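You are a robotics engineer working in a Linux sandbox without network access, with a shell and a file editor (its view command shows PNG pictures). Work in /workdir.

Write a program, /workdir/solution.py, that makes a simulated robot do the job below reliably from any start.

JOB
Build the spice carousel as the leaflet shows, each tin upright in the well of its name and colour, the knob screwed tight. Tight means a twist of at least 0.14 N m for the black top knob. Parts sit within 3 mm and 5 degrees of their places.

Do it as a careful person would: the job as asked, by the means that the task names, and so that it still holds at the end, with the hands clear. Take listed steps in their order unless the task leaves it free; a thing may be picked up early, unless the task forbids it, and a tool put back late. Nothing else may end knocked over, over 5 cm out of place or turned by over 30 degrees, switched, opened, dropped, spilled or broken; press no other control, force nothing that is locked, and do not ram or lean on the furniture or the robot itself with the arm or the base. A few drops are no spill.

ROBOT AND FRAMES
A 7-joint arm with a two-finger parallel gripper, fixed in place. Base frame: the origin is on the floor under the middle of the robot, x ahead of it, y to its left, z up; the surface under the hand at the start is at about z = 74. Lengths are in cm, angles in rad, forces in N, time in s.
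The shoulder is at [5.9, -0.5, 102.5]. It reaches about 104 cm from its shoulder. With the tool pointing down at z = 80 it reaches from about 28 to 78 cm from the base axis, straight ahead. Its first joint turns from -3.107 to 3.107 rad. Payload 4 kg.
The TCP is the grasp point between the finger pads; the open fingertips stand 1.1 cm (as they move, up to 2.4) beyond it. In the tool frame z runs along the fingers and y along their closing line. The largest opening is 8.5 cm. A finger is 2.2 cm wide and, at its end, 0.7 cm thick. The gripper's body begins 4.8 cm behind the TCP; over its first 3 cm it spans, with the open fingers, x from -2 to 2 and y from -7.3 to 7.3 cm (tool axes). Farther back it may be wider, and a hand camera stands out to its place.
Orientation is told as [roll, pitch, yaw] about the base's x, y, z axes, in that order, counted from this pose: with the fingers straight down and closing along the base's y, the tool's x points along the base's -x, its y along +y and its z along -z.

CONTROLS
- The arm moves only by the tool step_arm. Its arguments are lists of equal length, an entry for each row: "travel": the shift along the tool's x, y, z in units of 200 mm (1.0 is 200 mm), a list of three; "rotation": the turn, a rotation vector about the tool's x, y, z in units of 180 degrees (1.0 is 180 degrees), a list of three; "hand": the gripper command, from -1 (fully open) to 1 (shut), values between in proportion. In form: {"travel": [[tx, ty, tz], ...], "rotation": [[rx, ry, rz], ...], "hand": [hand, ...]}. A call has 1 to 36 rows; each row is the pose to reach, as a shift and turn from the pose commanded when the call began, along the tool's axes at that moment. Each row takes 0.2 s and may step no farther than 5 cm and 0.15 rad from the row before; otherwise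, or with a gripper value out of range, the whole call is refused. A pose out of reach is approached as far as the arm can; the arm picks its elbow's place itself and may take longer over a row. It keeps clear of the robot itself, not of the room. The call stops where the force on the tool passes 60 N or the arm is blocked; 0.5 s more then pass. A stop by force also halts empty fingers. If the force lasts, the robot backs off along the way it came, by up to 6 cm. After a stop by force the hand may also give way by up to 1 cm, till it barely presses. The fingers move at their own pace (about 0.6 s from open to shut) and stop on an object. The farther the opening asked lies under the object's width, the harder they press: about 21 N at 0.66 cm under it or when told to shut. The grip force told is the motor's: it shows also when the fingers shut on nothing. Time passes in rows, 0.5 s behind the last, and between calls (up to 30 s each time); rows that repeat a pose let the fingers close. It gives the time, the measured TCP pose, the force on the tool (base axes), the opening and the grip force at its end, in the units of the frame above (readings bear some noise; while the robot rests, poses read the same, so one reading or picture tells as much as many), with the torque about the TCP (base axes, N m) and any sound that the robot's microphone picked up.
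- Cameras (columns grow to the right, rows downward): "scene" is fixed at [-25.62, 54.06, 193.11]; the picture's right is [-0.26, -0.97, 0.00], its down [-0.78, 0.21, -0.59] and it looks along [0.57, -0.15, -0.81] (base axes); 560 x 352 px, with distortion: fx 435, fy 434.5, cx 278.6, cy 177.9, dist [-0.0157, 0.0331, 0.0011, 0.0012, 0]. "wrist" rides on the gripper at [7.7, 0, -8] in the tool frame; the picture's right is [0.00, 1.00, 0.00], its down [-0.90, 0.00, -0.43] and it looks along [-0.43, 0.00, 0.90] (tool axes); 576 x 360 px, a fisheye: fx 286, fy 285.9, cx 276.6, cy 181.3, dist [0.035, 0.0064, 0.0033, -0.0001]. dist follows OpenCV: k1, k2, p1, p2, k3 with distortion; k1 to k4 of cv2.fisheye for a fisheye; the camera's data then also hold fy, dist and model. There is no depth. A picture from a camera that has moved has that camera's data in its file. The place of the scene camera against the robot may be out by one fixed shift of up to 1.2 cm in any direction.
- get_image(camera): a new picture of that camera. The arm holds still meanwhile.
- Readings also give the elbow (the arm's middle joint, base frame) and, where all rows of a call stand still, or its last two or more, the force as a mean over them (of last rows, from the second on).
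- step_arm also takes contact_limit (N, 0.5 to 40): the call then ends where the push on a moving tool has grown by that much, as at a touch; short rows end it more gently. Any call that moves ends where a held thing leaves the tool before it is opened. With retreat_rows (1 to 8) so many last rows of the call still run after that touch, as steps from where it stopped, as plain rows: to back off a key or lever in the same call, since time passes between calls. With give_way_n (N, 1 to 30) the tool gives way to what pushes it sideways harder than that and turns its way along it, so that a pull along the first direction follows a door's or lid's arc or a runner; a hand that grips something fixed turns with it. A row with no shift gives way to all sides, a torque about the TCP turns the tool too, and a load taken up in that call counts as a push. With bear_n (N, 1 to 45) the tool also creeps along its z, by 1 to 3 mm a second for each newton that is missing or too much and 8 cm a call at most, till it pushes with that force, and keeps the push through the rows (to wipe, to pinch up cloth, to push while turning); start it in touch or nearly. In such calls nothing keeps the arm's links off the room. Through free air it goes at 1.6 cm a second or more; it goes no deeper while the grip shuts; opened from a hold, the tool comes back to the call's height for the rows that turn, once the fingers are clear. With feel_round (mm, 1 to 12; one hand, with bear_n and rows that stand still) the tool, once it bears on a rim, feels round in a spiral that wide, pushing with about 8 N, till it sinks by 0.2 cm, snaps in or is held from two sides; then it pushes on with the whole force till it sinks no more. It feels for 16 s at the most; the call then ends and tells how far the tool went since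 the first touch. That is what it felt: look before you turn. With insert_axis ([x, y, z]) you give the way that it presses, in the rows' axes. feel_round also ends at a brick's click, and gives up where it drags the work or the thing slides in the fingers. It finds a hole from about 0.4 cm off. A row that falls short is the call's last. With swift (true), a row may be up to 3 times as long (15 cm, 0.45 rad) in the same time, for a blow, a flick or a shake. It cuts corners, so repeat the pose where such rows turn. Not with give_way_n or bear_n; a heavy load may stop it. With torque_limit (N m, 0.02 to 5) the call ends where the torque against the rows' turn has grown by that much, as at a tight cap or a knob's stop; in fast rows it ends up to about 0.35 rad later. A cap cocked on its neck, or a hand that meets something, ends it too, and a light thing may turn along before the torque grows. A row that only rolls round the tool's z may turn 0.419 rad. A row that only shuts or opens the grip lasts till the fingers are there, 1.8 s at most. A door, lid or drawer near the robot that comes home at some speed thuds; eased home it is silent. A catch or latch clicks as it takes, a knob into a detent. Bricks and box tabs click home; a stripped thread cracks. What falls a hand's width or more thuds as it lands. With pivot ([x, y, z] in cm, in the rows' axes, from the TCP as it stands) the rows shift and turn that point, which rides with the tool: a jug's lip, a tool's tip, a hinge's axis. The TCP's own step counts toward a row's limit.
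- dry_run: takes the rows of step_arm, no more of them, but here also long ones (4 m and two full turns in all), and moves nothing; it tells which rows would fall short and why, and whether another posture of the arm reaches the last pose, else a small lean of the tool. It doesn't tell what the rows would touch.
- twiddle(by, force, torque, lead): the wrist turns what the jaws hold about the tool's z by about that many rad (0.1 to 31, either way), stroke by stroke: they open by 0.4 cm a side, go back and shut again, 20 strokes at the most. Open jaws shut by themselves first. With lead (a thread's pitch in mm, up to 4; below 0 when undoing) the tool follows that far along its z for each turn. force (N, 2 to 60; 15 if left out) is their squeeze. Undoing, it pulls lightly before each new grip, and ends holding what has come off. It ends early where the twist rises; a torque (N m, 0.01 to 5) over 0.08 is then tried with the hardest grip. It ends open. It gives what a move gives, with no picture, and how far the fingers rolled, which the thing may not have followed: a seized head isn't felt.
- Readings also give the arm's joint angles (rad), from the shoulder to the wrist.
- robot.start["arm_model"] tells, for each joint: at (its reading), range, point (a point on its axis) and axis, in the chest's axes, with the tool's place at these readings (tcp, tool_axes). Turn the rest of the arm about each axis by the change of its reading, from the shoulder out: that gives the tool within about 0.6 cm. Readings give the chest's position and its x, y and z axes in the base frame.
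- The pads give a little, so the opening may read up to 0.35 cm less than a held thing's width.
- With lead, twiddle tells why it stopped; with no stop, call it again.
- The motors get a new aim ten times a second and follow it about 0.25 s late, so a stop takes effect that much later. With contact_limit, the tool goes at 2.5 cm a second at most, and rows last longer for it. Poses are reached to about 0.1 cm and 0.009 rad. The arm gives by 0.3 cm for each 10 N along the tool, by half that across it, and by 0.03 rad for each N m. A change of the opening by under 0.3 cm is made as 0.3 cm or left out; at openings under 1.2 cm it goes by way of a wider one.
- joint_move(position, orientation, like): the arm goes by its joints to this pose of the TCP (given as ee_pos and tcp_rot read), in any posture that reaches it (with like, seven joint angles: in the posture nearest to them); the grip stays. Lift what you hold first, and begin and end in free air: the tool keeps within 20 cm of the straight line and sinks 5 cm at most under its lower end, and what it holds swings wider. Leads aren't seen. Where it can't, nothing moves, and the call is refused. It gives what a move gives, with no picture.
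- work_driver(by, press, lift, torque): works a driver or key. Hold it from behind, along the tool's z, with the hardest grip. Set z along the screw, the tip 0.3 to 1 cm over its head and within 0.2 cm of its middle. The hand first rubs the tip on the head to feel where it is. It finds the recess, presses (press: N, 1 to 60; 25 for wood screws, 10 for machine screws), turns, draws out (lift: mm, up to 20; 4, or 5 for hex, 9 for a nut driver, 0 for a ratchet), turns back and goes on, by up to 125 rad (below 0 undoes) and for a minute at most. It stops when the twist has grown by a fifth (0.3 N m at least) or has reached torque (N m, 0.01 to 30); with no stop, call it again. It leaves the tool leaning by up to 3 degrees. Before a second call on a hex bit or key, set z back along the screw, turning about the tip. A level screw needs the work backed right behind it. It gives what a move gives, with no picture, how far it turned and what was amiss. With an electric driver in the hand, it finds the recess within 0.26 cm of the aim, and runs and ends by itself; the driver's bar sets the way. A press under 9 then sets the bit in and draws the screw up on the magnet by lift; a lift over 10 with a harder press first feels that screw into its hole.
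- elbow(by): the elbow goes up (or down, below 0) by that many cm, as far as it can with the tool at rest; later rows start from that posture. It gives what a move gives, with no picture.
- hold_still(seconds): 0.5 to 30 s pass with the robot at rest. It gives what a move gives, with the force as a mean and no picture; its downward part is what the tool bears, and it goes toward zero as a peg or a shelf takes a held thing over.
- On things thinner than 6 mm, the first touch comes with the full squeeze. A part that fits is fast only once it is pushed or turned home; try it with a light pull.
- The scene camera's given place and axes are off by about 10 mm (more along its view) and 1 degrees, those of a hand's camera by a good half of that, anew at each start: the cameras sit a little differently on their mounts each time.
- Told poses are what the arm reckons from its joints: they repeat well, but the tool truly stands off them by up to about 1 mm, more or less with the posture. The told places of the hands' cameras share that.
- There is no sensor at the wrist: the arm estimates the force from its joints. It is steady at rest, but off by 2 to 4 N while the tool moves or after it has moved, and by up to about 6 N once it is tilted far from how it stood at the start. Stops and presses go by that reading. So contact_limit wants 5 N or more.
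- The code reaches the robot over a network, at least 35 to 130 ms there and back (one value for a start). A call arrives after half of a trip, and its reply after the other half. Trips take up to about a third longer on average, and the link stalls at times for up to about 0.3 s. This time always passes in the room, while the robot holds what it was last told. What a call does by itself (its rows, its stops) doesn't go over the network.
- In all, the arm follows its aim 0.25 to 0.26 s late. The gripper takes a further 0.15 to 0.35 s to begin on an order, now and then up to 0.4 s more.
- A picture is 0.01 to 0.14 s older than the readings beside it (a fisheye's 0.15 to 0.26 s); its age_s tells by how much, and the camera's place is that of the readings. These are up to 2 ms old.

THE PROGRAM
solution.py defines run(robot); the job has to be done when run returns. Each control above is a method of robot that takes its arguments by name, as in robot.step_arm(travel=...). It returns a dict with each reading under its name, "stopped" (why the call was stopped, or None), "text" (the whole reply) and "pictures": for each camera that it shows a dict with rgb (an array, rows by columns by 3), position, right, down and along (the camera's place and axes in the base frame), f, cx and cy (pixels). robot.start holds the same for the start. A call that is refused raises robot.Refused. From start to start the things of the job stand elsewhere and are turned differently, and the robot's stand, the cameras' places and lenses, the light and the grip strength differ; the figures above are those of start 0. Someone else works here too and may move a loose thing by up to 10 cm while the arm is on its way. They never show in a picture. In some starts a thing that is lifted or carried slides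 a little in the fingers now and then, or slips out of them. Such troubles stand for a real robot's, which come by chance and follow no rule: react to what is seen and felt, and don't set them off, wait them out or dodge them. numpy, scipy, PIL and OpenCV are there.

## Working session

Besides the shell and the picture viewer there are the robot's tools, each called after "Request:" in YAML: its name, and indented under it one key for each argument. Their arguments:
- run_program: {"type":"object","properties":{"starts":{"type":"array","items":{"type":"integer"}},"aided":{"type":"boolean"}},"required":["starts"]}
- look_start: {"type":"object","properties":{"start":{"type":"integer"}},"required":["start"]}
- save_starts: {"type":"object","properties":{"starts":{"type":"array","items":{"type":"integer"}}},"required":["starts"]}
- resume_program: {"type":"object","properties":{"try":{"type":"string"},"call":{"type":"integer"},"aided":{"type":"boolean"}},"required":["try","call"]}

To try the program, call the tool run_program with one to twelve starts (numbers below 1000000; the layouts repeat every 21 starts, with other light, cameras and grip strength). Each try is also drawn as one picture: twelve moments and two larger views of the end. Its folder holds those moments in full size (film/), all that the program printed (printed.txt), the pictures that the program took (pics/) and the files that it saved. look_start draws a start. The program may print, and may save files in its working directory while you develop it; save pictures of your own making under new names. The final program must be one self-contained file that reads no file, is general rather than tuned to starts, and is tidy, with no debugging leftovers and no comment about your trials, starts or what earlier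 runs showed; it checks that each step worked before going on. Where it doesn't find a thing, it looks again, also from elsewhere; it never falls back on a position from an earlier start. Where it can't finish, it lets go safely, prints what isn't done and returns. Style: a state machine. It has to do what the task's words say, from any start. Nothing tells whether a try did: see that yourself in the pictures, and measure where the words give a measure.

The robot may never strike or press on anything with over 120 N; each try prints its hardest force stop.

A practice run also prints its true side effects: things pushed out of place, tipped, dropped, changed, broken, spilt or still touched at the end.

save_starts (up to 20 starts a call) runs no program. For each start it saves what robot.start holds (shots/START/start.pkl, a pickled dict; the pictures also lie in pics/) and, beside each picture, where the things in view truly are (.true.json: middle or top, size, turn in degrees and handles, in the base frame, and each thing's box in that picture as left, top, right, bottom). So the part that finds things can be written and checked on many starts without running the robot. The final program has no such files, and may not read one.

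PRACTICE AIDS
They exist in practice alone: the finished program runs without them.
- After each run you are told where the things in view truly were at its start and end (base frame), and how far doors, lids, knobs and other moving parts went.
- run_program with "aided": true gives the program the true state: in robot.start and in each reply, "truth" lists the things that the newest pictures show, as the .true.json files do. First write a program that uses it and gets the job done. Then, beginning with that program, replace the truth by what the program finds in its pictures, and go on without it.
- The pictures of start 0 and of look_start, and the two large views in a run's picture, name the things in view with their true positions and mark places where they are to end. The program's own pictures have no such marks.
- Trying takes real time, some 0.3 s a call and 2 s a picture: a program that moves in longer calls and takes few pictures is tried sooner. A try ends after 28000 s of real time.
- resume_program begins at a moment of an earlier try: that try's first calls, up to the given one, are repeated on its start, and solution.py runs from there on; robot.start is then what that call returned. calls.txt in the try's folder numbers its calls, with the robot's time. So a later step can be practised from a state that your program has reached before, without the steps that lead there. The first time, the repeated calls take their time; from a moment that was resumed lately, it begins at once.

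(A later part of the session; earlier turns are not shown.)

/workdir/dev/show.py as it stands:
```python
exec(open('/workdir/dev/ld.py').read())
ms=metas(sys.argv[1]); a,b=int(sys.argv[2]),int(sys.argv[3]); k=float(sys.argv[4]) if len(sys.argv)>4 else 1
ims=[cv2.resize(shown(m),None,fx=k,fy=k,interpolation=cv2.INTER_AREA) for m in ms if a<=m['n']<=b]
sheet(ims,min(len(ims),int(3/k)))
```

```bash
cd /workdir; grep -h 'seated\|felt\|wells\|foot \[\|feel_round' runs/013_start*/log.txt | cut -c1-190; python3 dev/show.py 013_start9 44 165 0.6
```

```text
  foot [0. 0.] 0
  seated first ring [ 0.02 -0.09 -0.12]
   #100 step_arm {'bear_n': 10, 'feel_round': 4} t216 [ 42.97 -23.05  89.81] F [-0.4 -0.4 -1.6] gap 2.55 mean force: [0.54, -0.08, -1.26]
  seated pale [0.02 0.05 0.03]
  wells [-0.06  0.01  0.02] 143
  seated caraway [ 0.07 -0.1   0.22]
  wells [-0.01 -0.02 -0.04] 199
  seated mace [ 0.   -0.07  0.05]
  wells [-0.06  0.03  0.  ] 171
  seated nutmeg [0.06 0.04 0.12]
  wells [-0.08  0.01 -0.03] 103
  seated fennel [-0.01 -0.04  0.11]
  foot [-0.08 -0.27] 0
   #72 step_arm {'bear_n': 10, 'feel_round': 4} t140 [54.58 31.24 88.74] F [0.2 2.1 0.7] gap 3.96 mean force: [0.13, 3.04, 2.71] | the tool went since the first touch: [-0.08, 0.29, -7.24]
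  seated first ring [ 0.   -0.07  0.  ]
   #113 step_arm {'bear_n': 10, 'feel_round': 4} t206 [54.82 32.51 90.75] F [ 1.4  1.  -1.8] gap 2.4 mean force: [1.79, 1.83, -1.18] | the tool went since the first touch: [0.05, 0.18, -7.12
  seated pale [ 0.04 -0.06  0.06]
  wells [0.01 0.28 0.01] 142
  seated caraway [0.02 0.   0.4 ]
  wells [0.06 0.19 0.  ] 205
  seated mace [-0.05  0.13  0.16]
  wells [ 0.    0.22 -0.01] 197
  seated nutmeg [0.05 0.1  0.14]
  wells [0.12 0.34 0.02] 95
  seated fennel [-0.02 -0.02  0.17]
```

View /workdir/v/a.png

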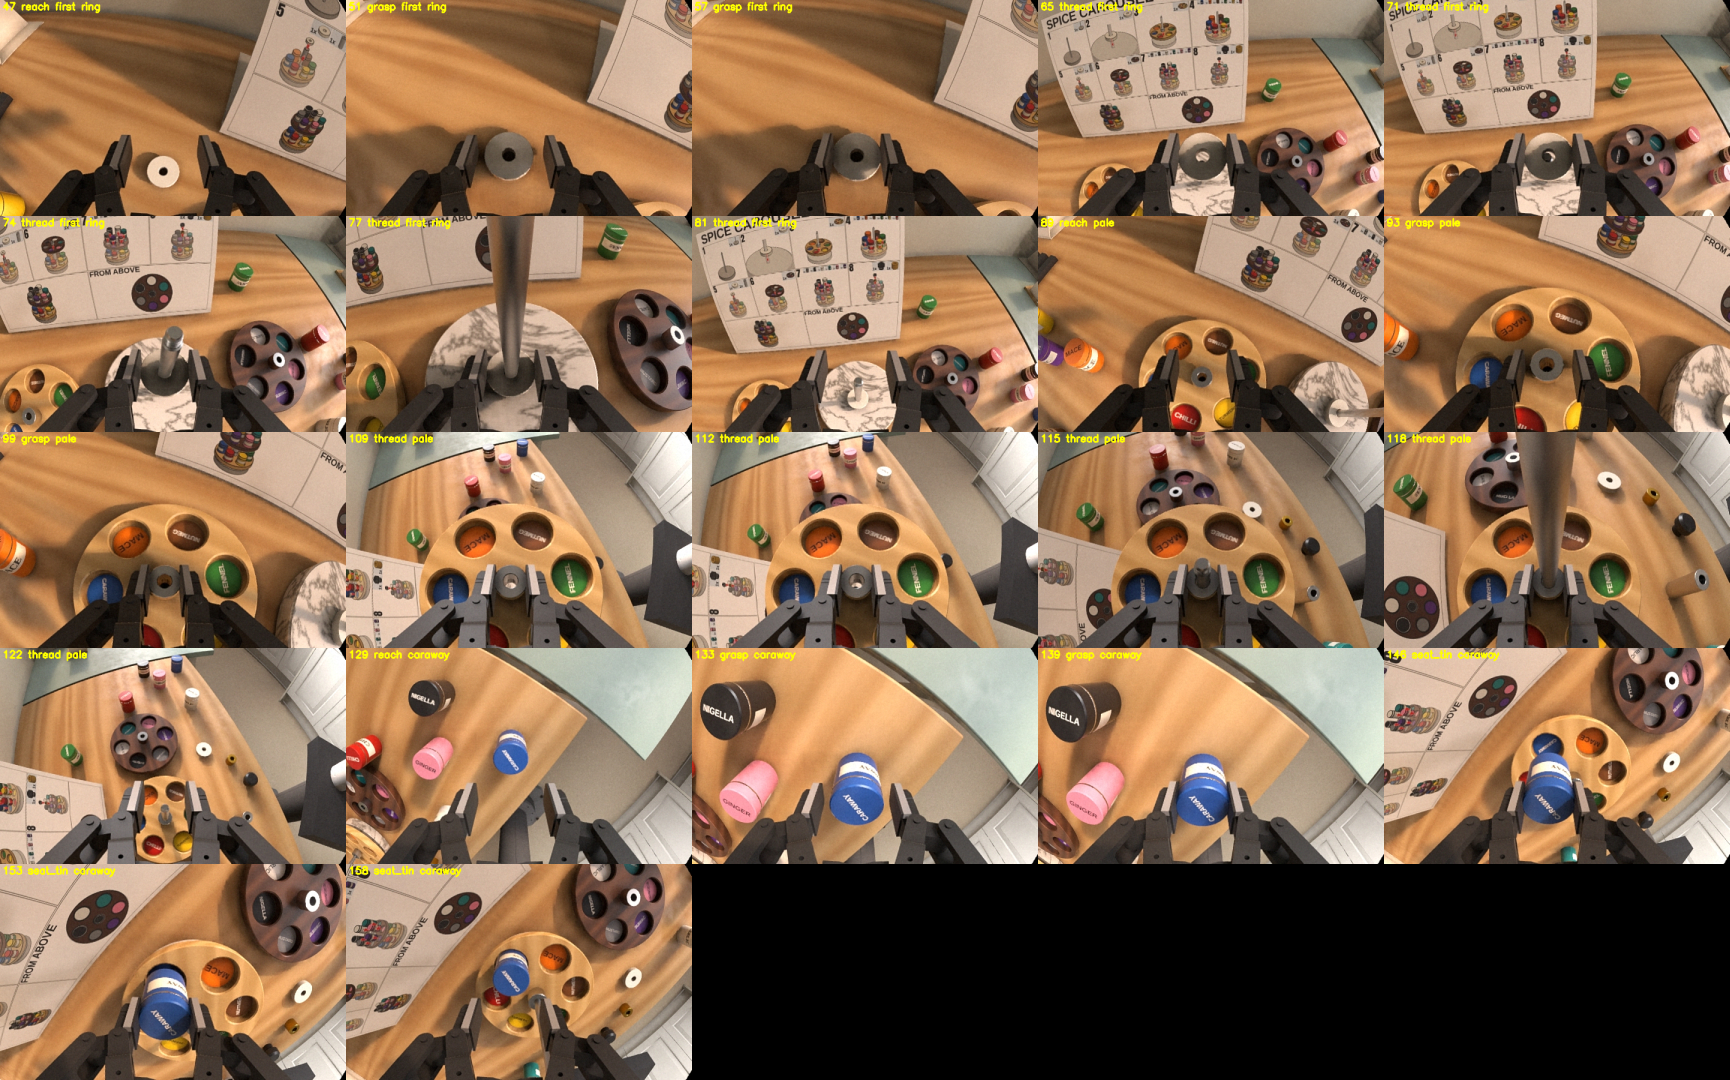

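```bash
cd /workdir && ls && wc -l src/*.py && cat src/a_base.py src/b_arm.py
```

```text
dev
pics
runs
shots
solution.py
src
start0
v
  107 src/a_base.py
  130 src/b_arm.py
  184 src/c_pic.py
  180 src/d_find.py
  105 src/e_bench.py
  235 src/f_plan.py
  233 src/g_job.py
 1174 total
"""Builds the spice carousel in the leaflet's order. Lengths are in cm, angles in rad."""
from dataclasses import dataclass, field

import cv2
import numpy as np
from scipy import ndimage
from scipy.optimize import least_squares, linear_sum_assignment
from scipy.spatial import Delaunay
from scipy.spatial.transform import Rotation

# ---------------------------------------------------------------- the kit

TABLE = 74.0
UP = np.array([0.0, 0.0, 1.0])
FOOT_RADIUS, FOOT_TOP = 7.9, TABLE + 2.5
POST_RADIUS, POST_TOP, BORE_RADIUS = 0.5, TABLE + 20.6, 0.53
PLATE_RADIUS, PLATE_HEIGHT = 8.67, 1.6
WELL_CIRCLE, WELL_RADIUS, WELL_FLOOR = 5.8, 2.1, 0.4
LEAFLET_WIDTH, LEAFLET_SETBACK, LEAFLET_HEIGHT = 42.5, 15.5, 26.5


@dataclass(frozen=True)
class Shape:
    radius: float       # of the cylinder that the fingers take
    height: float
    tips: float         # height of the fingertips over the part's base in a grasp
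    contact: float      # height of the middle of the contact
    rim: tuple          # radius and height of the edge that outlines its top
    face: tuple         # the radii between which its top shows its colour


SHAPES = {
    "tin": Shape(2.0, 5.5, 3.4, 4.8, (1.97, 5.5), (1.0, 1.6)),
    "ring": Shape(2.0, 1.0, 0.15, 0.7, (2.0, 1.0), (0.9, 1.6)),
    "sleeve": Shape(1.2, 5.7, 3.3, 4.7, (1.2, 5.7), (0.75, 1.05)),
    "collar": Shape(1.2, 2.0, 0.4, 1.4, (1.2, 2.0), (0.7, 1.05)),
    "knob": Shape(1.6, 3.2, 1.5, 2.5, (1.58, 2.9), (0.2, 1.2)),
    "turntable": Shape(1.25, 3.6, 1.85, 2.9, (1.25, 3.6), (0.75, 1.05)),
}

# The wells of each turntable, clockwise as seen from above.
WELLS = {
    "pale": ("caraway", "mace", "nutmeg", "fennel", "turmeric", "chilli"),
    "dark": ("mustard", "nigella", "garlic", "cardamom", "ginger", "sumac"),
}

TINS = WELLS["pale"] + WELLS["dark"]

# What goes on the post, from the foot up, and the leaflet's order of work.
STACK = {"first ring": "ring", "pale": "turntable", "sleeve": "sleeve", "second ring": "ring",
         "dark": "turntable", "collar": "collar", "knob": "knob"}
KINDS = {**STACK, **dict.fromkeys(TINS, "tin")}
SEATS = dict(zip(STACK, np.cumsum([FOOT_TOP] + [SHAPES[k].height for k in STACK.values()])))
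STEPS = (("first ring",), ("pale",), WELLS["pale"], ("sleeve",), ("second ring",),
         ("dark",), WELLS["dark"], ("collar",), ("knob",))

# The tint of each part's top against that of the bench round it.
TINTS = {
    "caraway": (-0.57, 0.79, -0.21), "mace": (0.35, -0.45, -0.14), "nutmeg": (0.06, 0.07, -0.35),
    "fennel": (-0.73, -0.15, -0.33), "turmeric": (-0.07, -0.87, 0.05), "chilli": (0.85, 0.25, -0.4),
    "mustard": (-0.23, 0.36, 0.08), "nigella": (-0.21, 0.33, -0.73), "garlic": (-0.22, 0.33, 0.5),
    "cardamom": (-1.03, 0.36, -0.2), "ginger": (0.17, 0.45, 0.3), "sumac": (0.13, 1.0, -0.2),
    "first ring": (-0.21, 0.31, 0.5), "second ring": (-0.21, 0.31, 0.5),
    "sleeve": (-0.21, 0.31, 0.0), "collar": (0.02, -0.5, -0.4), "knob": (-0.21, 0.34, -0.8),
}


class Trouble(Exception):
    """A step did not go as planned; the state machine decides what to try next."""


def wrap(angle):
    return (angle + np.pi) % (2 * np.pi) - np.pi


def heading(angle):
    angle = np.asarray(angle, float)
    return np.stack([np.cos(angle), np.sin(angle), np.zeros_like(angle)], -1)


def bearing(vector):
    return np.arctan2(vector[1], vector[0])


def apart(a, b):
    return float(np.hypot(a[0] - b[0], a[1] - b[1]))


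def at_height(point, z):
    return np.array([point[0], point[1], z], float)


def about_z(angle):
    c, s = np.cos(angle), np.sin(angle)
    return np.array([[c, -s, 0], [s, c, 0], [0, 0, 1.0]])


def about_y(angle):
    c, s = np.cos(angle), np.sin(angle)
    return np.array([[c, 0, s], [0, 1.0, 0], [-s, 0, c]])


def turn_between(a, b):
    """Rotation vector, in the axes of a, that takes a to b."""
    return Rotation.from_matrix(a.T @ b).as_rotvec()


# ---------------------------------------------------------------- the arm

AT_REST = np.diag([-1.0, 1.0, -1.0])
FULL_OPENING = 8.5
PAD_HALF_WIDTH = 1.1
CAMERA_PLACE = np.array([7.7, 0.0, -8.0])
CAMERA_TILT = np.radians(25.5)


def hand_axes(yaw, lean):
    """Tool axes with level jaws. The camera's side faces yaw; with lean over 0 it is on top."""
    return about_z(yaw) @ about_y(-lean) @ np.diag([1.0, -1.0, -1.0])


def fingertip(opening):
    """How far the fingertips stand beyond the TCP; the fingers swing on parallel links."""
    return np.sqrt(5.7 ** 2 - (opening / 2 - 0.5) ** 2) - 3.2


class Arm:
    """Readings, kinematics and plain moves."""

    def __init__(self, robot):
        self.robot = robot
        self.reading = robot.start
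        self.command = -1.0
        model = robot.start["arm_model"]
        joints = np.array(model["point"]) + robot.start["chest position"]
        tcp = np.array(model["tcp"]) + robot.start["chest position"]
        self.shoulder = at_height(joints[0], joints[1, 2])
        self.upper_arm = np.linalg.norm(joints[3] - joints[1])
        self.forearm = np.linalg.norm(joints[5] - joints[3])
        self.hand_length = np.linalg.norm(tcp - joints[5])
        self.limits = np.array(model["range"]) + [0.15, -0.15]

    @property
    def position(self):
        return np.array(self.reading["ee_pos"], float)

    @property
    def axes(self):
        return Rotation.from_euler("xyz", self.reading["tcp_rot"]).as_matrix() @ AT_REST

    @property
    def opening(self):
        return self.reading["finger_gap"]

    @property
    def joints(self):
        return np.array(self.reading["joint angles"], float)

    def azimuth(self, point):
        return bearing(np.asarray(point)[:2] - self.shoulder[:2])

    def posture(self, position, axes):
        """Joint angles with the elbow upright, or None if they come near a limit."""
        a, b = self.upper_arm, self.forearm
        wrist = position - self.hand_length * axes[:, 2] - self.shoulder
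        span = np.linalg.norm(wrist)
        bend = (span ** 2 - a * a - b * b) / (2 * a * b)
        if not -1 < bend < np.cos(0.3):
            return None
        q1, q4 = bearing(wrist), np.arccos(bend)
        q2 = np.arccos(wrist[2] / span) - np.arctan2(b * np.sin(q4), a + b * bend)
        rest = (about_z(q1) @ about_y(q2 + q4)).T @ axes @ np.diag([-1.0, -1.0, 1.0])
        q5, q6 = -bearing(rest[:2, 2]), np.arccos(np.clip(rest[2, 2], -1, 1))
        q7 = -np.arctan2(rest[2, 1], -rest[2, 0])
        if abs(q5) > 2.0:
            q5, q6, q7 = wrap(q5 + np.pi), -q6, wrap(q7 + np.pi)
        q = np.array([q1, q2, 0.0, q4, q5, q6, q7])
        within = np.all(q > self.limits[:, 0]) and np.all(q < self.limits[:, 1])
        return q if within and abs(q6) > 0.25 else None

    def pose_at(self, q):
        """TCP, tool axes and elbow at the given joint angles."""
        axes = about_z(q[0]) @ about_y(q[1])
        elbow = self.shoulder + self.upper_arm * axes[:, 2]
        axes = axes @ about_z(-q[2]) @ about_y(q[3])
        wrist = elbow + self.forearm * axes[:, 2]
        axes = axes @ about_z(-q[4]) @ about_y(q[5]) @ about_z(np.pi - q[6])
        return wrist + self.hand_length * axes[:, 2], axes, elbow

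    def follow(self, poses, **options):
        """Runs through the poses as rows; tells whether the arm was stopped on the way."""
        origin, axes = self.position, self.axes
        self.reading = self.robot.step_arm(
            travel=[(axes.T @ (p - origin) / 20).tolist() for p, _ in poses],
            rotation=[(turn_between(axes, a) / np.pi).tolist() for _, a in poses],
            hand=[self.command] * len(poses), **options)
        return self.reading["stopped"]

    def glide(self, position, axes=None, step=3.0, **options):
        """A straight move; tells whether the arm was stopped on the way."""
        origin, start = self.position, self.axes
        turn = np.zeros(3) if axes is None else turn_between(start, axes)
        rows = max(np.linalg.norm(position - origin) / step, np.linalg.norm(turn) / 0.12, 1)
        rows = min(int(np.ceil(rows)), 35)
        shares = list(np.arange(1, rows + 1) / rows) + [1.0]
        return self.follow([(origin + (position - origin) * share,
                             start @ Rotation.from_rotvec(turn * share).as_matrix())
                            for share in shares], **options)

    def settle(self, position, axes):
        """Takes out what is left between the measured pose and the one wanted."""
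        for _ in range(3):
            if (np.linalg.norm(position - self.position) < 0.05
                    and np.linalg.norm(turn_between(self.axes, axes)) < 0.005):
                break
            print("    settle", (position - self.position).round(2), (turn_between(self.axes, axes) * 1000).round())
            self.glide(position, axes)

    def swing(self, position, axes, end=None):
        """A move by the joints, in halves where it is refused; tells whether it was stopped."""
        angles = Rotation.from_matrix(axes @ AT_REST.T).as_euler("xyz")
        end = self.posture(position, axes) if end is None else end
        try:
            self.reading = self.robot.joint_move(position=position.tolist(),
                                                 orientation=angles.tolist(), like=end.tolist())
            return self.reading["stopped"]
        except self.robot.Refused:
            if np.abs(end - self.joints).max() < 0.5:
                return self.glide(position, axes)
            middle = (self.joints + end) / 2
            return self.swing(*self.pose_at(middle)[:2], middle) or self.swing(position, axes, end)

    def set_opening(self, opening):
        self.command = float(np.clip(1 - 2 * opening / FULL_OPENING, -1, 1))
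        self.follow([(self.position, self.axes)] * 2)
```

```bash
cd /workdir && cat src/c_pic.py src/d_find.py
```

```text
# ---------------------------------------------------------------- pictures


def hand_boxes(opening):
    """The hand as boxes in tool axes, mirrored in y: lower and upper corners."""
    inner, tip = opening / 2, fingertip(opening)
    return np.array([
        [[-1.1, inner, tip - 3.8], [1.1, inner + 0.75, tip]],               # pad
        [[-0.8, inner, tip - 3.8], [0.8, inner + 1.3, tip - 0.8]],          # finger
        [[-1.9, max(inner - 1, 1.2), -4.8], [1.9, inner + 1.6, tip - 3.7]],  # inner link
        [[-1.5, inner, -4.8], [1.5, inner + 3.3, tip - 3.7]],               # outer link
        [[-1.5, 0, -9.0], [1.5, 5.7 + 0.19 * opening, -4.8]],
        [[-2.0, 0, -10.3], [2.0, 4.2, -4.8]],                               # palm
        [[-3.0, 0, -10.3], [3.0, 3.3, -8.3]],
        [[-5.3, 0, -12.2], [-2.9, 1.6, -8.3]],                              # block on the back
        [[3.5, 0, -13.0], [7.0, 0.9, -10.0]],                               # bracket
        [[6.3, 0, -11.8], [9.4, 1.3, -8.3]],                                # camera
        [[3.0, 0, -18.0], [7.7, 4.8, -13.7]],                               # housing on the wrist
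    ])


class Picture:
    """A picture of the wrist camera. mount corrects the camera's told place and axes."""

    def __init__(self, data, opening, mount):
        self.rgb = cv2.GaussianBlur(data["rgb"].astype(np.float32), (0, 0), 0.6)
        self.focal = np.array([data["f"], data["fy"]])
        self.middle = np.array([data["cx"], data["cy"]])
        self.distortion = np.array(data["dist"], float)
        self.told_place = np.array(data["position"], float)
        self.told_axes = Rotation.from_matrix(
            np.array([data["right"], data["down"], data["along"]]).T).as_matrix()
        self.remount(mount)
        rows, columns = np.indices(self.rgb.shape[:2])
        self.clear = (np.hypot(columns - self.middle[0], rows - self.middle[1]) < 315).astype("u1")
        self.hide_fingers(opening)

    def remount(self, mount):
        self.place = self.told_place + self.told_axes @ mount[:3]
        self.axes = self.told_axes @ Rotation.from_rotvec(mount[3:]).as_matrix()

    def hide(self, points):
        """Leaves out of account what lies behind a convex body."""
        cv2.fillConvexPoly(self.clear, cv2.convexHull(self.pixels(points).astype(np.int32)), 0)

    def hide_fingers(self, opening):
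        s, c = np.sin(CAMERA_TILT), np.cos(CAMERA_TILT)
        tool = self.told_axes @ np.array([[0, -c, -s], [1, 0, 0], [0, -s, c]]).T
        tcp = self.told_place - tool @ CAMERA_PLACE
        shares = np.indices((4, 4, 4)).reshape(3, -1).T / 3
        for low, high in hand_boxes(opening)[:6]:
            for side in (1, -1):
                points = (low - 0.1 + (high - low + 0.2) * shares) * [1, side, 1]
                self.hide(tcp + points @ tool.T)

    def pixels(self, points):
        local = (points - self.place) @ self.axes
        off_axis = np.hypot(local[..., 0], local[..., 1]) + 1e-9
        angle = np.arctan2(off_axis, local[..., 2])
        bent = angle * np.polyval(np.append(self.distortion[::-1], 1), np.minimum(angle, 1.6) ** 2)
        return local[..., :2] * (bent / off_axis)[..., None] * self.focal + self.middle

    def colours(self, points):
        """The colours at a 2-D array of points, and whether each point is in plain sight."""
        where = self.pixels(points).astype(np.float32)
        rgb = cv2.remap(self.rgb, where, None, cv2.INTER_CUBIC, borderMode=cv2.BORDER_REPLICATE)
        return rgb, cv2.remap(self.clear, where, None, cv2.INTER_NEAREST) > 0

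    def pixel_size(self, point):
        return np.linalg.norm(point - self.place) / self.focal[0]

    def edge_rays(self, circle, span):
        """Rays, in the camera's axes, through the strongest edge within span of a circle."""
        turns = np.linspace(0, 2 * np.pi, int(24 + 12 * circle.radius), endpoint=False)
        outward, sight = heading(turns) @ circle.axes.T, self.place - circle.centre
        facing = outward @ sight - circle.radius
        outward = outward[facing * circle.side > -0.02 * sight @ circle.axes[:, 2]]
        if len(outward) < 4:
            return np.zeros((0, 3))
        step = self.pixel_size(circle.centre) / 2
        count = int(span / step) + 3
        radii = circle.radius + step * np.arange(-count, count + 1)
        rgb, seen = self.colours(circle.centre + outward[:, None] * radii[None, :, None])
        slope = np.linalg.norm(rgb[:, 2:] - rgb[:, :-2], axis=2)
        peak = slope[:, 1:-1].argmax(1) + 1
        before, top, after = (slope[np.arange(len(peak)), peak + k] for k in (-1, 0, 1))
        found = seen.all(1) & (top > 5) & (top > before) & (top > after)
        shift = 0.5 * (after - before) / np.maximum(2 * top - before - after, 1e-6)
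        points = circle.centre + outward * (radii[peak + 1] + shift * step)[:, None]
        return (points[found] - self.place) @ self.axes

    def misses(self, rays, circle):
        """By how many pixels the rays pass outside the circle."""
        rays, eye = rays @ self.axes.T @ circle.axes, (self.place - circle.centre) @ circle.axes
        off = eye[:2] - rays[:, :2] * (eye[2] / rays[:, 2:])
        return (np.hypot(*off.T) - circle.radius) / self.pixel_size(circle.centre)


NEAR_SIDE, FAR_SIDE, ALL_ROUND = 1, -1, 0


@dataclass
class Circle:
    """side tells which part of the circle shows as a clean edge."""
    centre: np.ndarray
    radius: float
    side: int
    axes: np.ndarray = field(default_factory=lambda: np.eye(3))


def well_centres(x, y, spin, z):
    return np.array([x, y, z]) + WELL_CIRCLE * heading(spin - np.arange(6) * np.pi / 3)


def foot_outline(pose):
    return [Circle(at_height(pose, FOOT_TOP), FOOT_RADIUS, FAR_SIDE)]


def turntable_outline(pose, base=TABLE, wells=range(6)):
    rims = well_centres(*pose, base + PLATE_HEIGHT)
    floors = well_centres(*pose, base + WELL_FLOOR)
    return ([Circle(at_height(pose, base + PLATE_HEIGHT), PLATE_RADIUS, FAR_SIDE)]
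            + [Circle(rims[k], WELL_RADIUS, NEAR_SIDE) for k in wells]
            + [Circle(floors[k], WELL_RADIUS - 0.05, FAR_SIDE) for k in wells])


def fit_outline(pictures, outline, pose, spans=(0.35, 0.15)):
    """Moves outline(pose) onto the edges in the pictures. Gives the pose and how many agree."""
    pose, agreeing = np.array(pose, float), 0
    for span in spans:
        edges = [(picture, k, picture.edge_rays(circle, span))
                 for picture in pictures for k, circle in enumerate(outline(pose))]
        if sum(len(rays) for _, _, rays in edges) < 10:
            return pose, 0

        def misses(trial):
            circles = outline(trial)
            return np.concatenate([picture.misses(rays, circles[k]) for picture, k, rays in edges])

        fit = least_squares(misses, pose, loss="cauchy", f_scale=0.6, max_nfev=25)
        pose, agreeing = fit.x, int(np.sum(np.abs(fit.fun) < 1))
    return pose, agreeing


class Plan:
    """A level grid round a point, onto which pictures are laid."""

    def __init__(self, centre, half, pitch):
        self.pitch = pitch
        ticks = pitch * np.arange(-int(half / pitch), int(half / pitch) + 1)
        self.xy = np.stack(np.meshgrid(centre[0] + ticks, centre[1] + ticks, indexing="ij"), -1)

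    def at(self, z):
        return np.dstack([self.xy, np.full(self.xy.shape[:2], z)])

    def lay(self, picture, z):
        return picture.colours(self.at(z))

    def roundness(self, picture, z, radius):
        """For each cell: how well edges run round it at this radius (up to 1), how much shows."""
        rgb, seen = self.lay(picture, z)
        rgb = cv2.GaussianBlur(np.log(np.maximum(rgb, 0) + 25), (0, 0), 0.8)
        dx, dy = np.gradient(rgb, axis=(0, 1))
        energy = (dx * dx + dy * dy).sum(2) + 0.025 ** 2
        grain = [(dx * dx - dy * dy).sum(2) / energy * seen, 2 * (dx * dy).sum(2) / energy * seen]
        size = int(radius / self.pitch) + 3
        i, j = np.mgrid[-size:size + 1, -size:size + 1]
        band = np.exp(-0.5 * (np.hypot(i, j) - radius / self.pitch) ** 2 / 0.7 ** 2)
        band /= band.sum()
        twice = 2 * np.arctan2(j, i)

        def sweep(image, kernel):
            return cv2.filter2D(image.astype(np.float32), -1, kernel, borderType=cv2.BORDER_CONSTANT)

        score = sweep(grain[0], band * np.cos(twice)) + sweep(grain[1], band * np.sin(twice))
        return score, sweep(seen, band)

    def peaks(self, score, least, spacing):
        """Local maxima of a score, the best first, as (xy, score)."""
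        highest = ndimage.maximum_filter(score, 2 * int(spacing / self.pitch) + 1)
        cells = np.argwhere((score == highest) & (score > least))
        return sorted(((self.xy[i, j], float(score[i, j])) for i, j in cells), key=lambda p: -p[1])


# ---------------------------------------------------------------- finding things


def patch(picture, centre, inner, outer):
    """The median colour of a level ring-shaped patch, or None if much of it is hidden."""
    outward = heading(np.linspace(0, 2 * np.pi, 24, endpoint=False))
    rgb, seen = picture.colours(centre + outward * np.linspace(inner, outer, 4)[:, None, None])
    return np.median(rgb[seen], axis=0) if seen.mean() > 0.6 else None


def tint(rgb):
    """Red and blue against green, and brightness, all as logarithms."""
    red, green, blue = np.moveaxis(np.log(np.maximum(rgb, 0) + 12), -1, 0)
    return np.stack([red - green, blue - green, (red + green + blue) / 3], -1)


def find_foot(picture, near, within):
    """The middle of the marble foot: the roundest pale grey disc of its size."""
    plan = Plan(near, within + 10, 0.2)
    score, _ = plan.roundness(picture, FOOT_TOP, FOOT_RADIUS)
    for xy, _ in plan.peaks(score, 0.6, 4):
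        colour = patch(picture, at_height(xy, FOOT_TOP), 2, 7)
        if colour is not None and colour.min() > 0.62 * colour.max() and colour.max() > 70:
            return xy if apart(xy, near) < within else None
    return None


def find_well_patterns(picture, near, within, base=TABLE):
    """Poses, the best first, at which six wells and a rim show. The spin is open to 60 degrees."""
    plan = Plan(near, within + 10, 0.15)
    wells, _ = plan.roundness(picture, base + 1.2, WELL_RADIUS - 0.1)
    wells = ndimage.maximum_filter(wells, 2)
    rim, _ = plan.roundness(picture, base + PLATE_HEIGHT, PLATE_RADIUS)
    spins = np.radians(np.arange(0, 60, 2))
    scores = np.array([sum(np.roll(wells, -np.round(step[:2] / plan.pitch).astype(int), (0, 1))
                           for step in well_centres(0, 0, spin, 0)) for spin in spins])
    best = (scores.max(0) + 2 * rim) / 8
    poses = []
    for xy, score in plan.peaks(best, 0.3, 8):
        i, j = np.round((xy - plan.xy[0, 0]) / plan.pitch).astype(int)
        if apart(xy, near) < within:
            poses.append((np.append(xy, spins[scores[:, i, j].argmax()]), score))
    return poses


def calibrate(pictures, foot, turntables):
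    """The camera's mount, and the poses of foot and turntables, from views of different yaw."""
    def outlines(values):
        circles = foot_outline(values[6:8])
        for pose in values[12:].reshape(-1, 3):
            circles += turntable_outline(pose)
        for k, circle in enumerate(circles):
            circle.radius += values[8 if k == 0 else 9 if circle.radius > 8 else
                                    10 if circle.side == NEAR_SIDE else 11]
        return circles

    def remount(values):
        for picture in pictures:
            picture.remount(values[:6])
        return values[:6] / [1, 1, 1, 0.02, 0.02, 0.02]

    values = np.concatenate([np.zeros(6), foot, np.zeros(4), *turntables])
    landmarks = []
    for picture in pictures:
        picture.remount(values[:6])
        sightings = [(6, FOOT_TOP, find_foot(picture, foot, 4))]
        for k, pose in enumerate(turntables):
            sightings += [(12 + 3 * k, TABLE + PLATE_HEIGHT, found)
                          for found, _ in find_well_patterns(picture, pose, 4)[:1]]
        landmarks += [(picture, k, z, picture.pixels(at_height(xy, z)))
                      for k, z, xy in sightings if xy is not None]

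    def landmark_misses(trial):
        prior = remount(trial)
        return np.concatenate([prior, (trial - values)[6:] * 0.01] + [
            picture.pixels(at_height(trial[k:], z)) - pixel for picture, k, z, pixel in landmarks])

    values = least_squares(landmark_misses, values, loss="soft_l1").x
    for span in (0.45, 0.25, 0.15):
        remount(values)
        edges = [(picture, k, picture.edge_rays(circle, span))
                 for picture in pictures for k, circle in enumerate(outlines(values))]

        def edge_misses(trial):
            prior, circles = remount(trial), outlines(trial)
            return np.concatenate([prior, trial[8:12] * 20] + [
                picture.misses(rays, circles[k]) for picture, k, rays in edges if len(rays)])

        fit = least_squares(edge_misses, values, loss="cauchy", f_scale=0.6, x_scale="jac",
                            max_nfev=12)
        values = fit.x
    remount(values)
    return values, float(np.median(np.abs(fit.fun))), len(fit.fun)


def bench_tint(picture, xy, inner=3.5, outer=9.0):
    """The tint of the wood round a place, or None if too little of it shows."""
    outward = heading(np.linspace(0, 2 * np.pi, 32, endpoint=False))
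    rgb, seen = picture.colours(at_height(xy, TABLE)
                                + outward * np.linspace(inner, outer, 8)[:, None, None])
    tints = tint(rgb[seen])
    wood = tints[(np.abs(tints[:, 0] - 0.33) < 0.28) & (np.abs(tints[:, 1] + 0.5) < 0.4)]
    return np.median(wood, axis=0) if len(wood) > 20 else None


def steepness(picture, point):
    sight = picture.place - point
    return sight[..., 2] / np.linalg.norm(sight, axis=-1)


def face_tint(pictures, centre, face, bench=(3.5, 9.0)):
    """The tint of a level face against the bench, from the three steepest views of it."""
    tints = []
    for picture in sorted(pictures, key=lambda p: -steepness(p, centre)):
        colour, wood = patch(picture, centre, *face), bench_tint(picture, centre, *bench)
        if colour is not None and wood is not None and (
                not tints or steepness(picture, centre) > 0.8):
            tints.append(tint(colour) - wood)
    return np.median(tints[:3], axis=0) if tints else np.full(3, 9.0)


def tint_gap(seen, name, brightness=0.6):
    return float(np.linalg.norm((seen - TINTS[name]) * [1, 1, brightness]))


def name_turntable(pictures, pose):
    """Which turntable this is, and its spin counted to its first well."""
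    tints = [face_tint(pictures, centre, (0.6, 1.3), (9, 16))
             for centre in well_centres(*pose, TABLE + WELL_FLOOR)]
    _, name, first = min((sum(min(tint_gap(tints[(first + k) % 6], spice, 0.2), 1)
                              for k, spice in enumerate(spices)), name, first)
                         for name, spices in WELLS.items() for first in range(6))
    return name, wrap(pose[2] - first * np.pi / 3)


def round_tops(pictures, kind, near, within, base=TABLE):
    """Places, the best first, where the views agree on a top of this kind: (xy, roundness)."""
    radius, height = SHAPES[kind].rim
    plan = Plan(near, within + 3, 0.125)
    total, weights = 0, 1e-3
    for picture in pictures:
        score, showing = plan.roundness(picture, base + height, radius)
        steep = steepness(picture, plan.at(base + height))
        weight = ((showing > 0.75) & (steep > 0.35)) * (steep ** 3 * 35 / (
            picture.place[2] - base - height)) ** 2
        total, weights = total + weight * score / np.maximum(showing, 0.75), weights + weight
    peaks = plan.peaks(total / (weights + 0.02), 0.35, 1.5)
    return [(xy, score) for xy, score in peaks if apart(xy, near) < within]


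def find_leaflet(pictures, foot, along):
    """The middle and the direction of the leaflet's lower edge: paper behind it, wood in front."""
    plan = Plan(foot, 70, 0.5)
    total, weights = np.zeros(plan.xy.shape[:2]), 1e-3
    for picture in pictures:
        rgb, seen = plan.lay(picture, TABLE)
        wood = bench_tint(picture, foot, 9, 25)
        if wood is not None:
            pale = (tint(rgb) - wood) @ [1, -1, 0] < -0.25
            weight = seen * steepness(picture, plan.at(TABLE)) ** 6
            total, weights = total + weight * pale, weights + weight
    paper = (total / weights).astype(np.float32)
    offsets = Plan((0, 0), LEAFLET_WIDTH / 2 + 6, plan.pitch).xy
    best = (0.0, None, None)
    for angle in along + np.radians(np.arange(-40, 41, 2)):
        u, v = np.moveaxis(offsets @ about_z(angle)[:2, :2], -1, 0)
        beside = np.abs(u) - LEAFLET_WIDTH / 2
        behind, before = np.abs(v - 1.5) < 1.2, np.abs(v + 1.5) < 1.2
        sheet, wood = behind & (beside < 0), before & (beside < 0)
        ends = behind & (np.abs(beside - 3) < 2)
        kernel = sheet / sheet.sum() - wood / wood.sum() - 0.3 * ends / ends.sum()
        score = cv2.filter2D(paper, -1, kernel, borderType=cv2.BORDER_CONSTANT)
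        u, v = np.moveaxis((plan.xy - foot[:2]) @ about_z(angle)[:2, :2], -1, 0)
        score[(np.abs(u) > 30) | (v < 8) | (v > 50)] = 0
        cell = np.unravel_index(score.argmax(), score.shape)
        if score[cell] > best[0]:
            best = (float(score[cell]), plan.xy[cell], angle)
    return best
```

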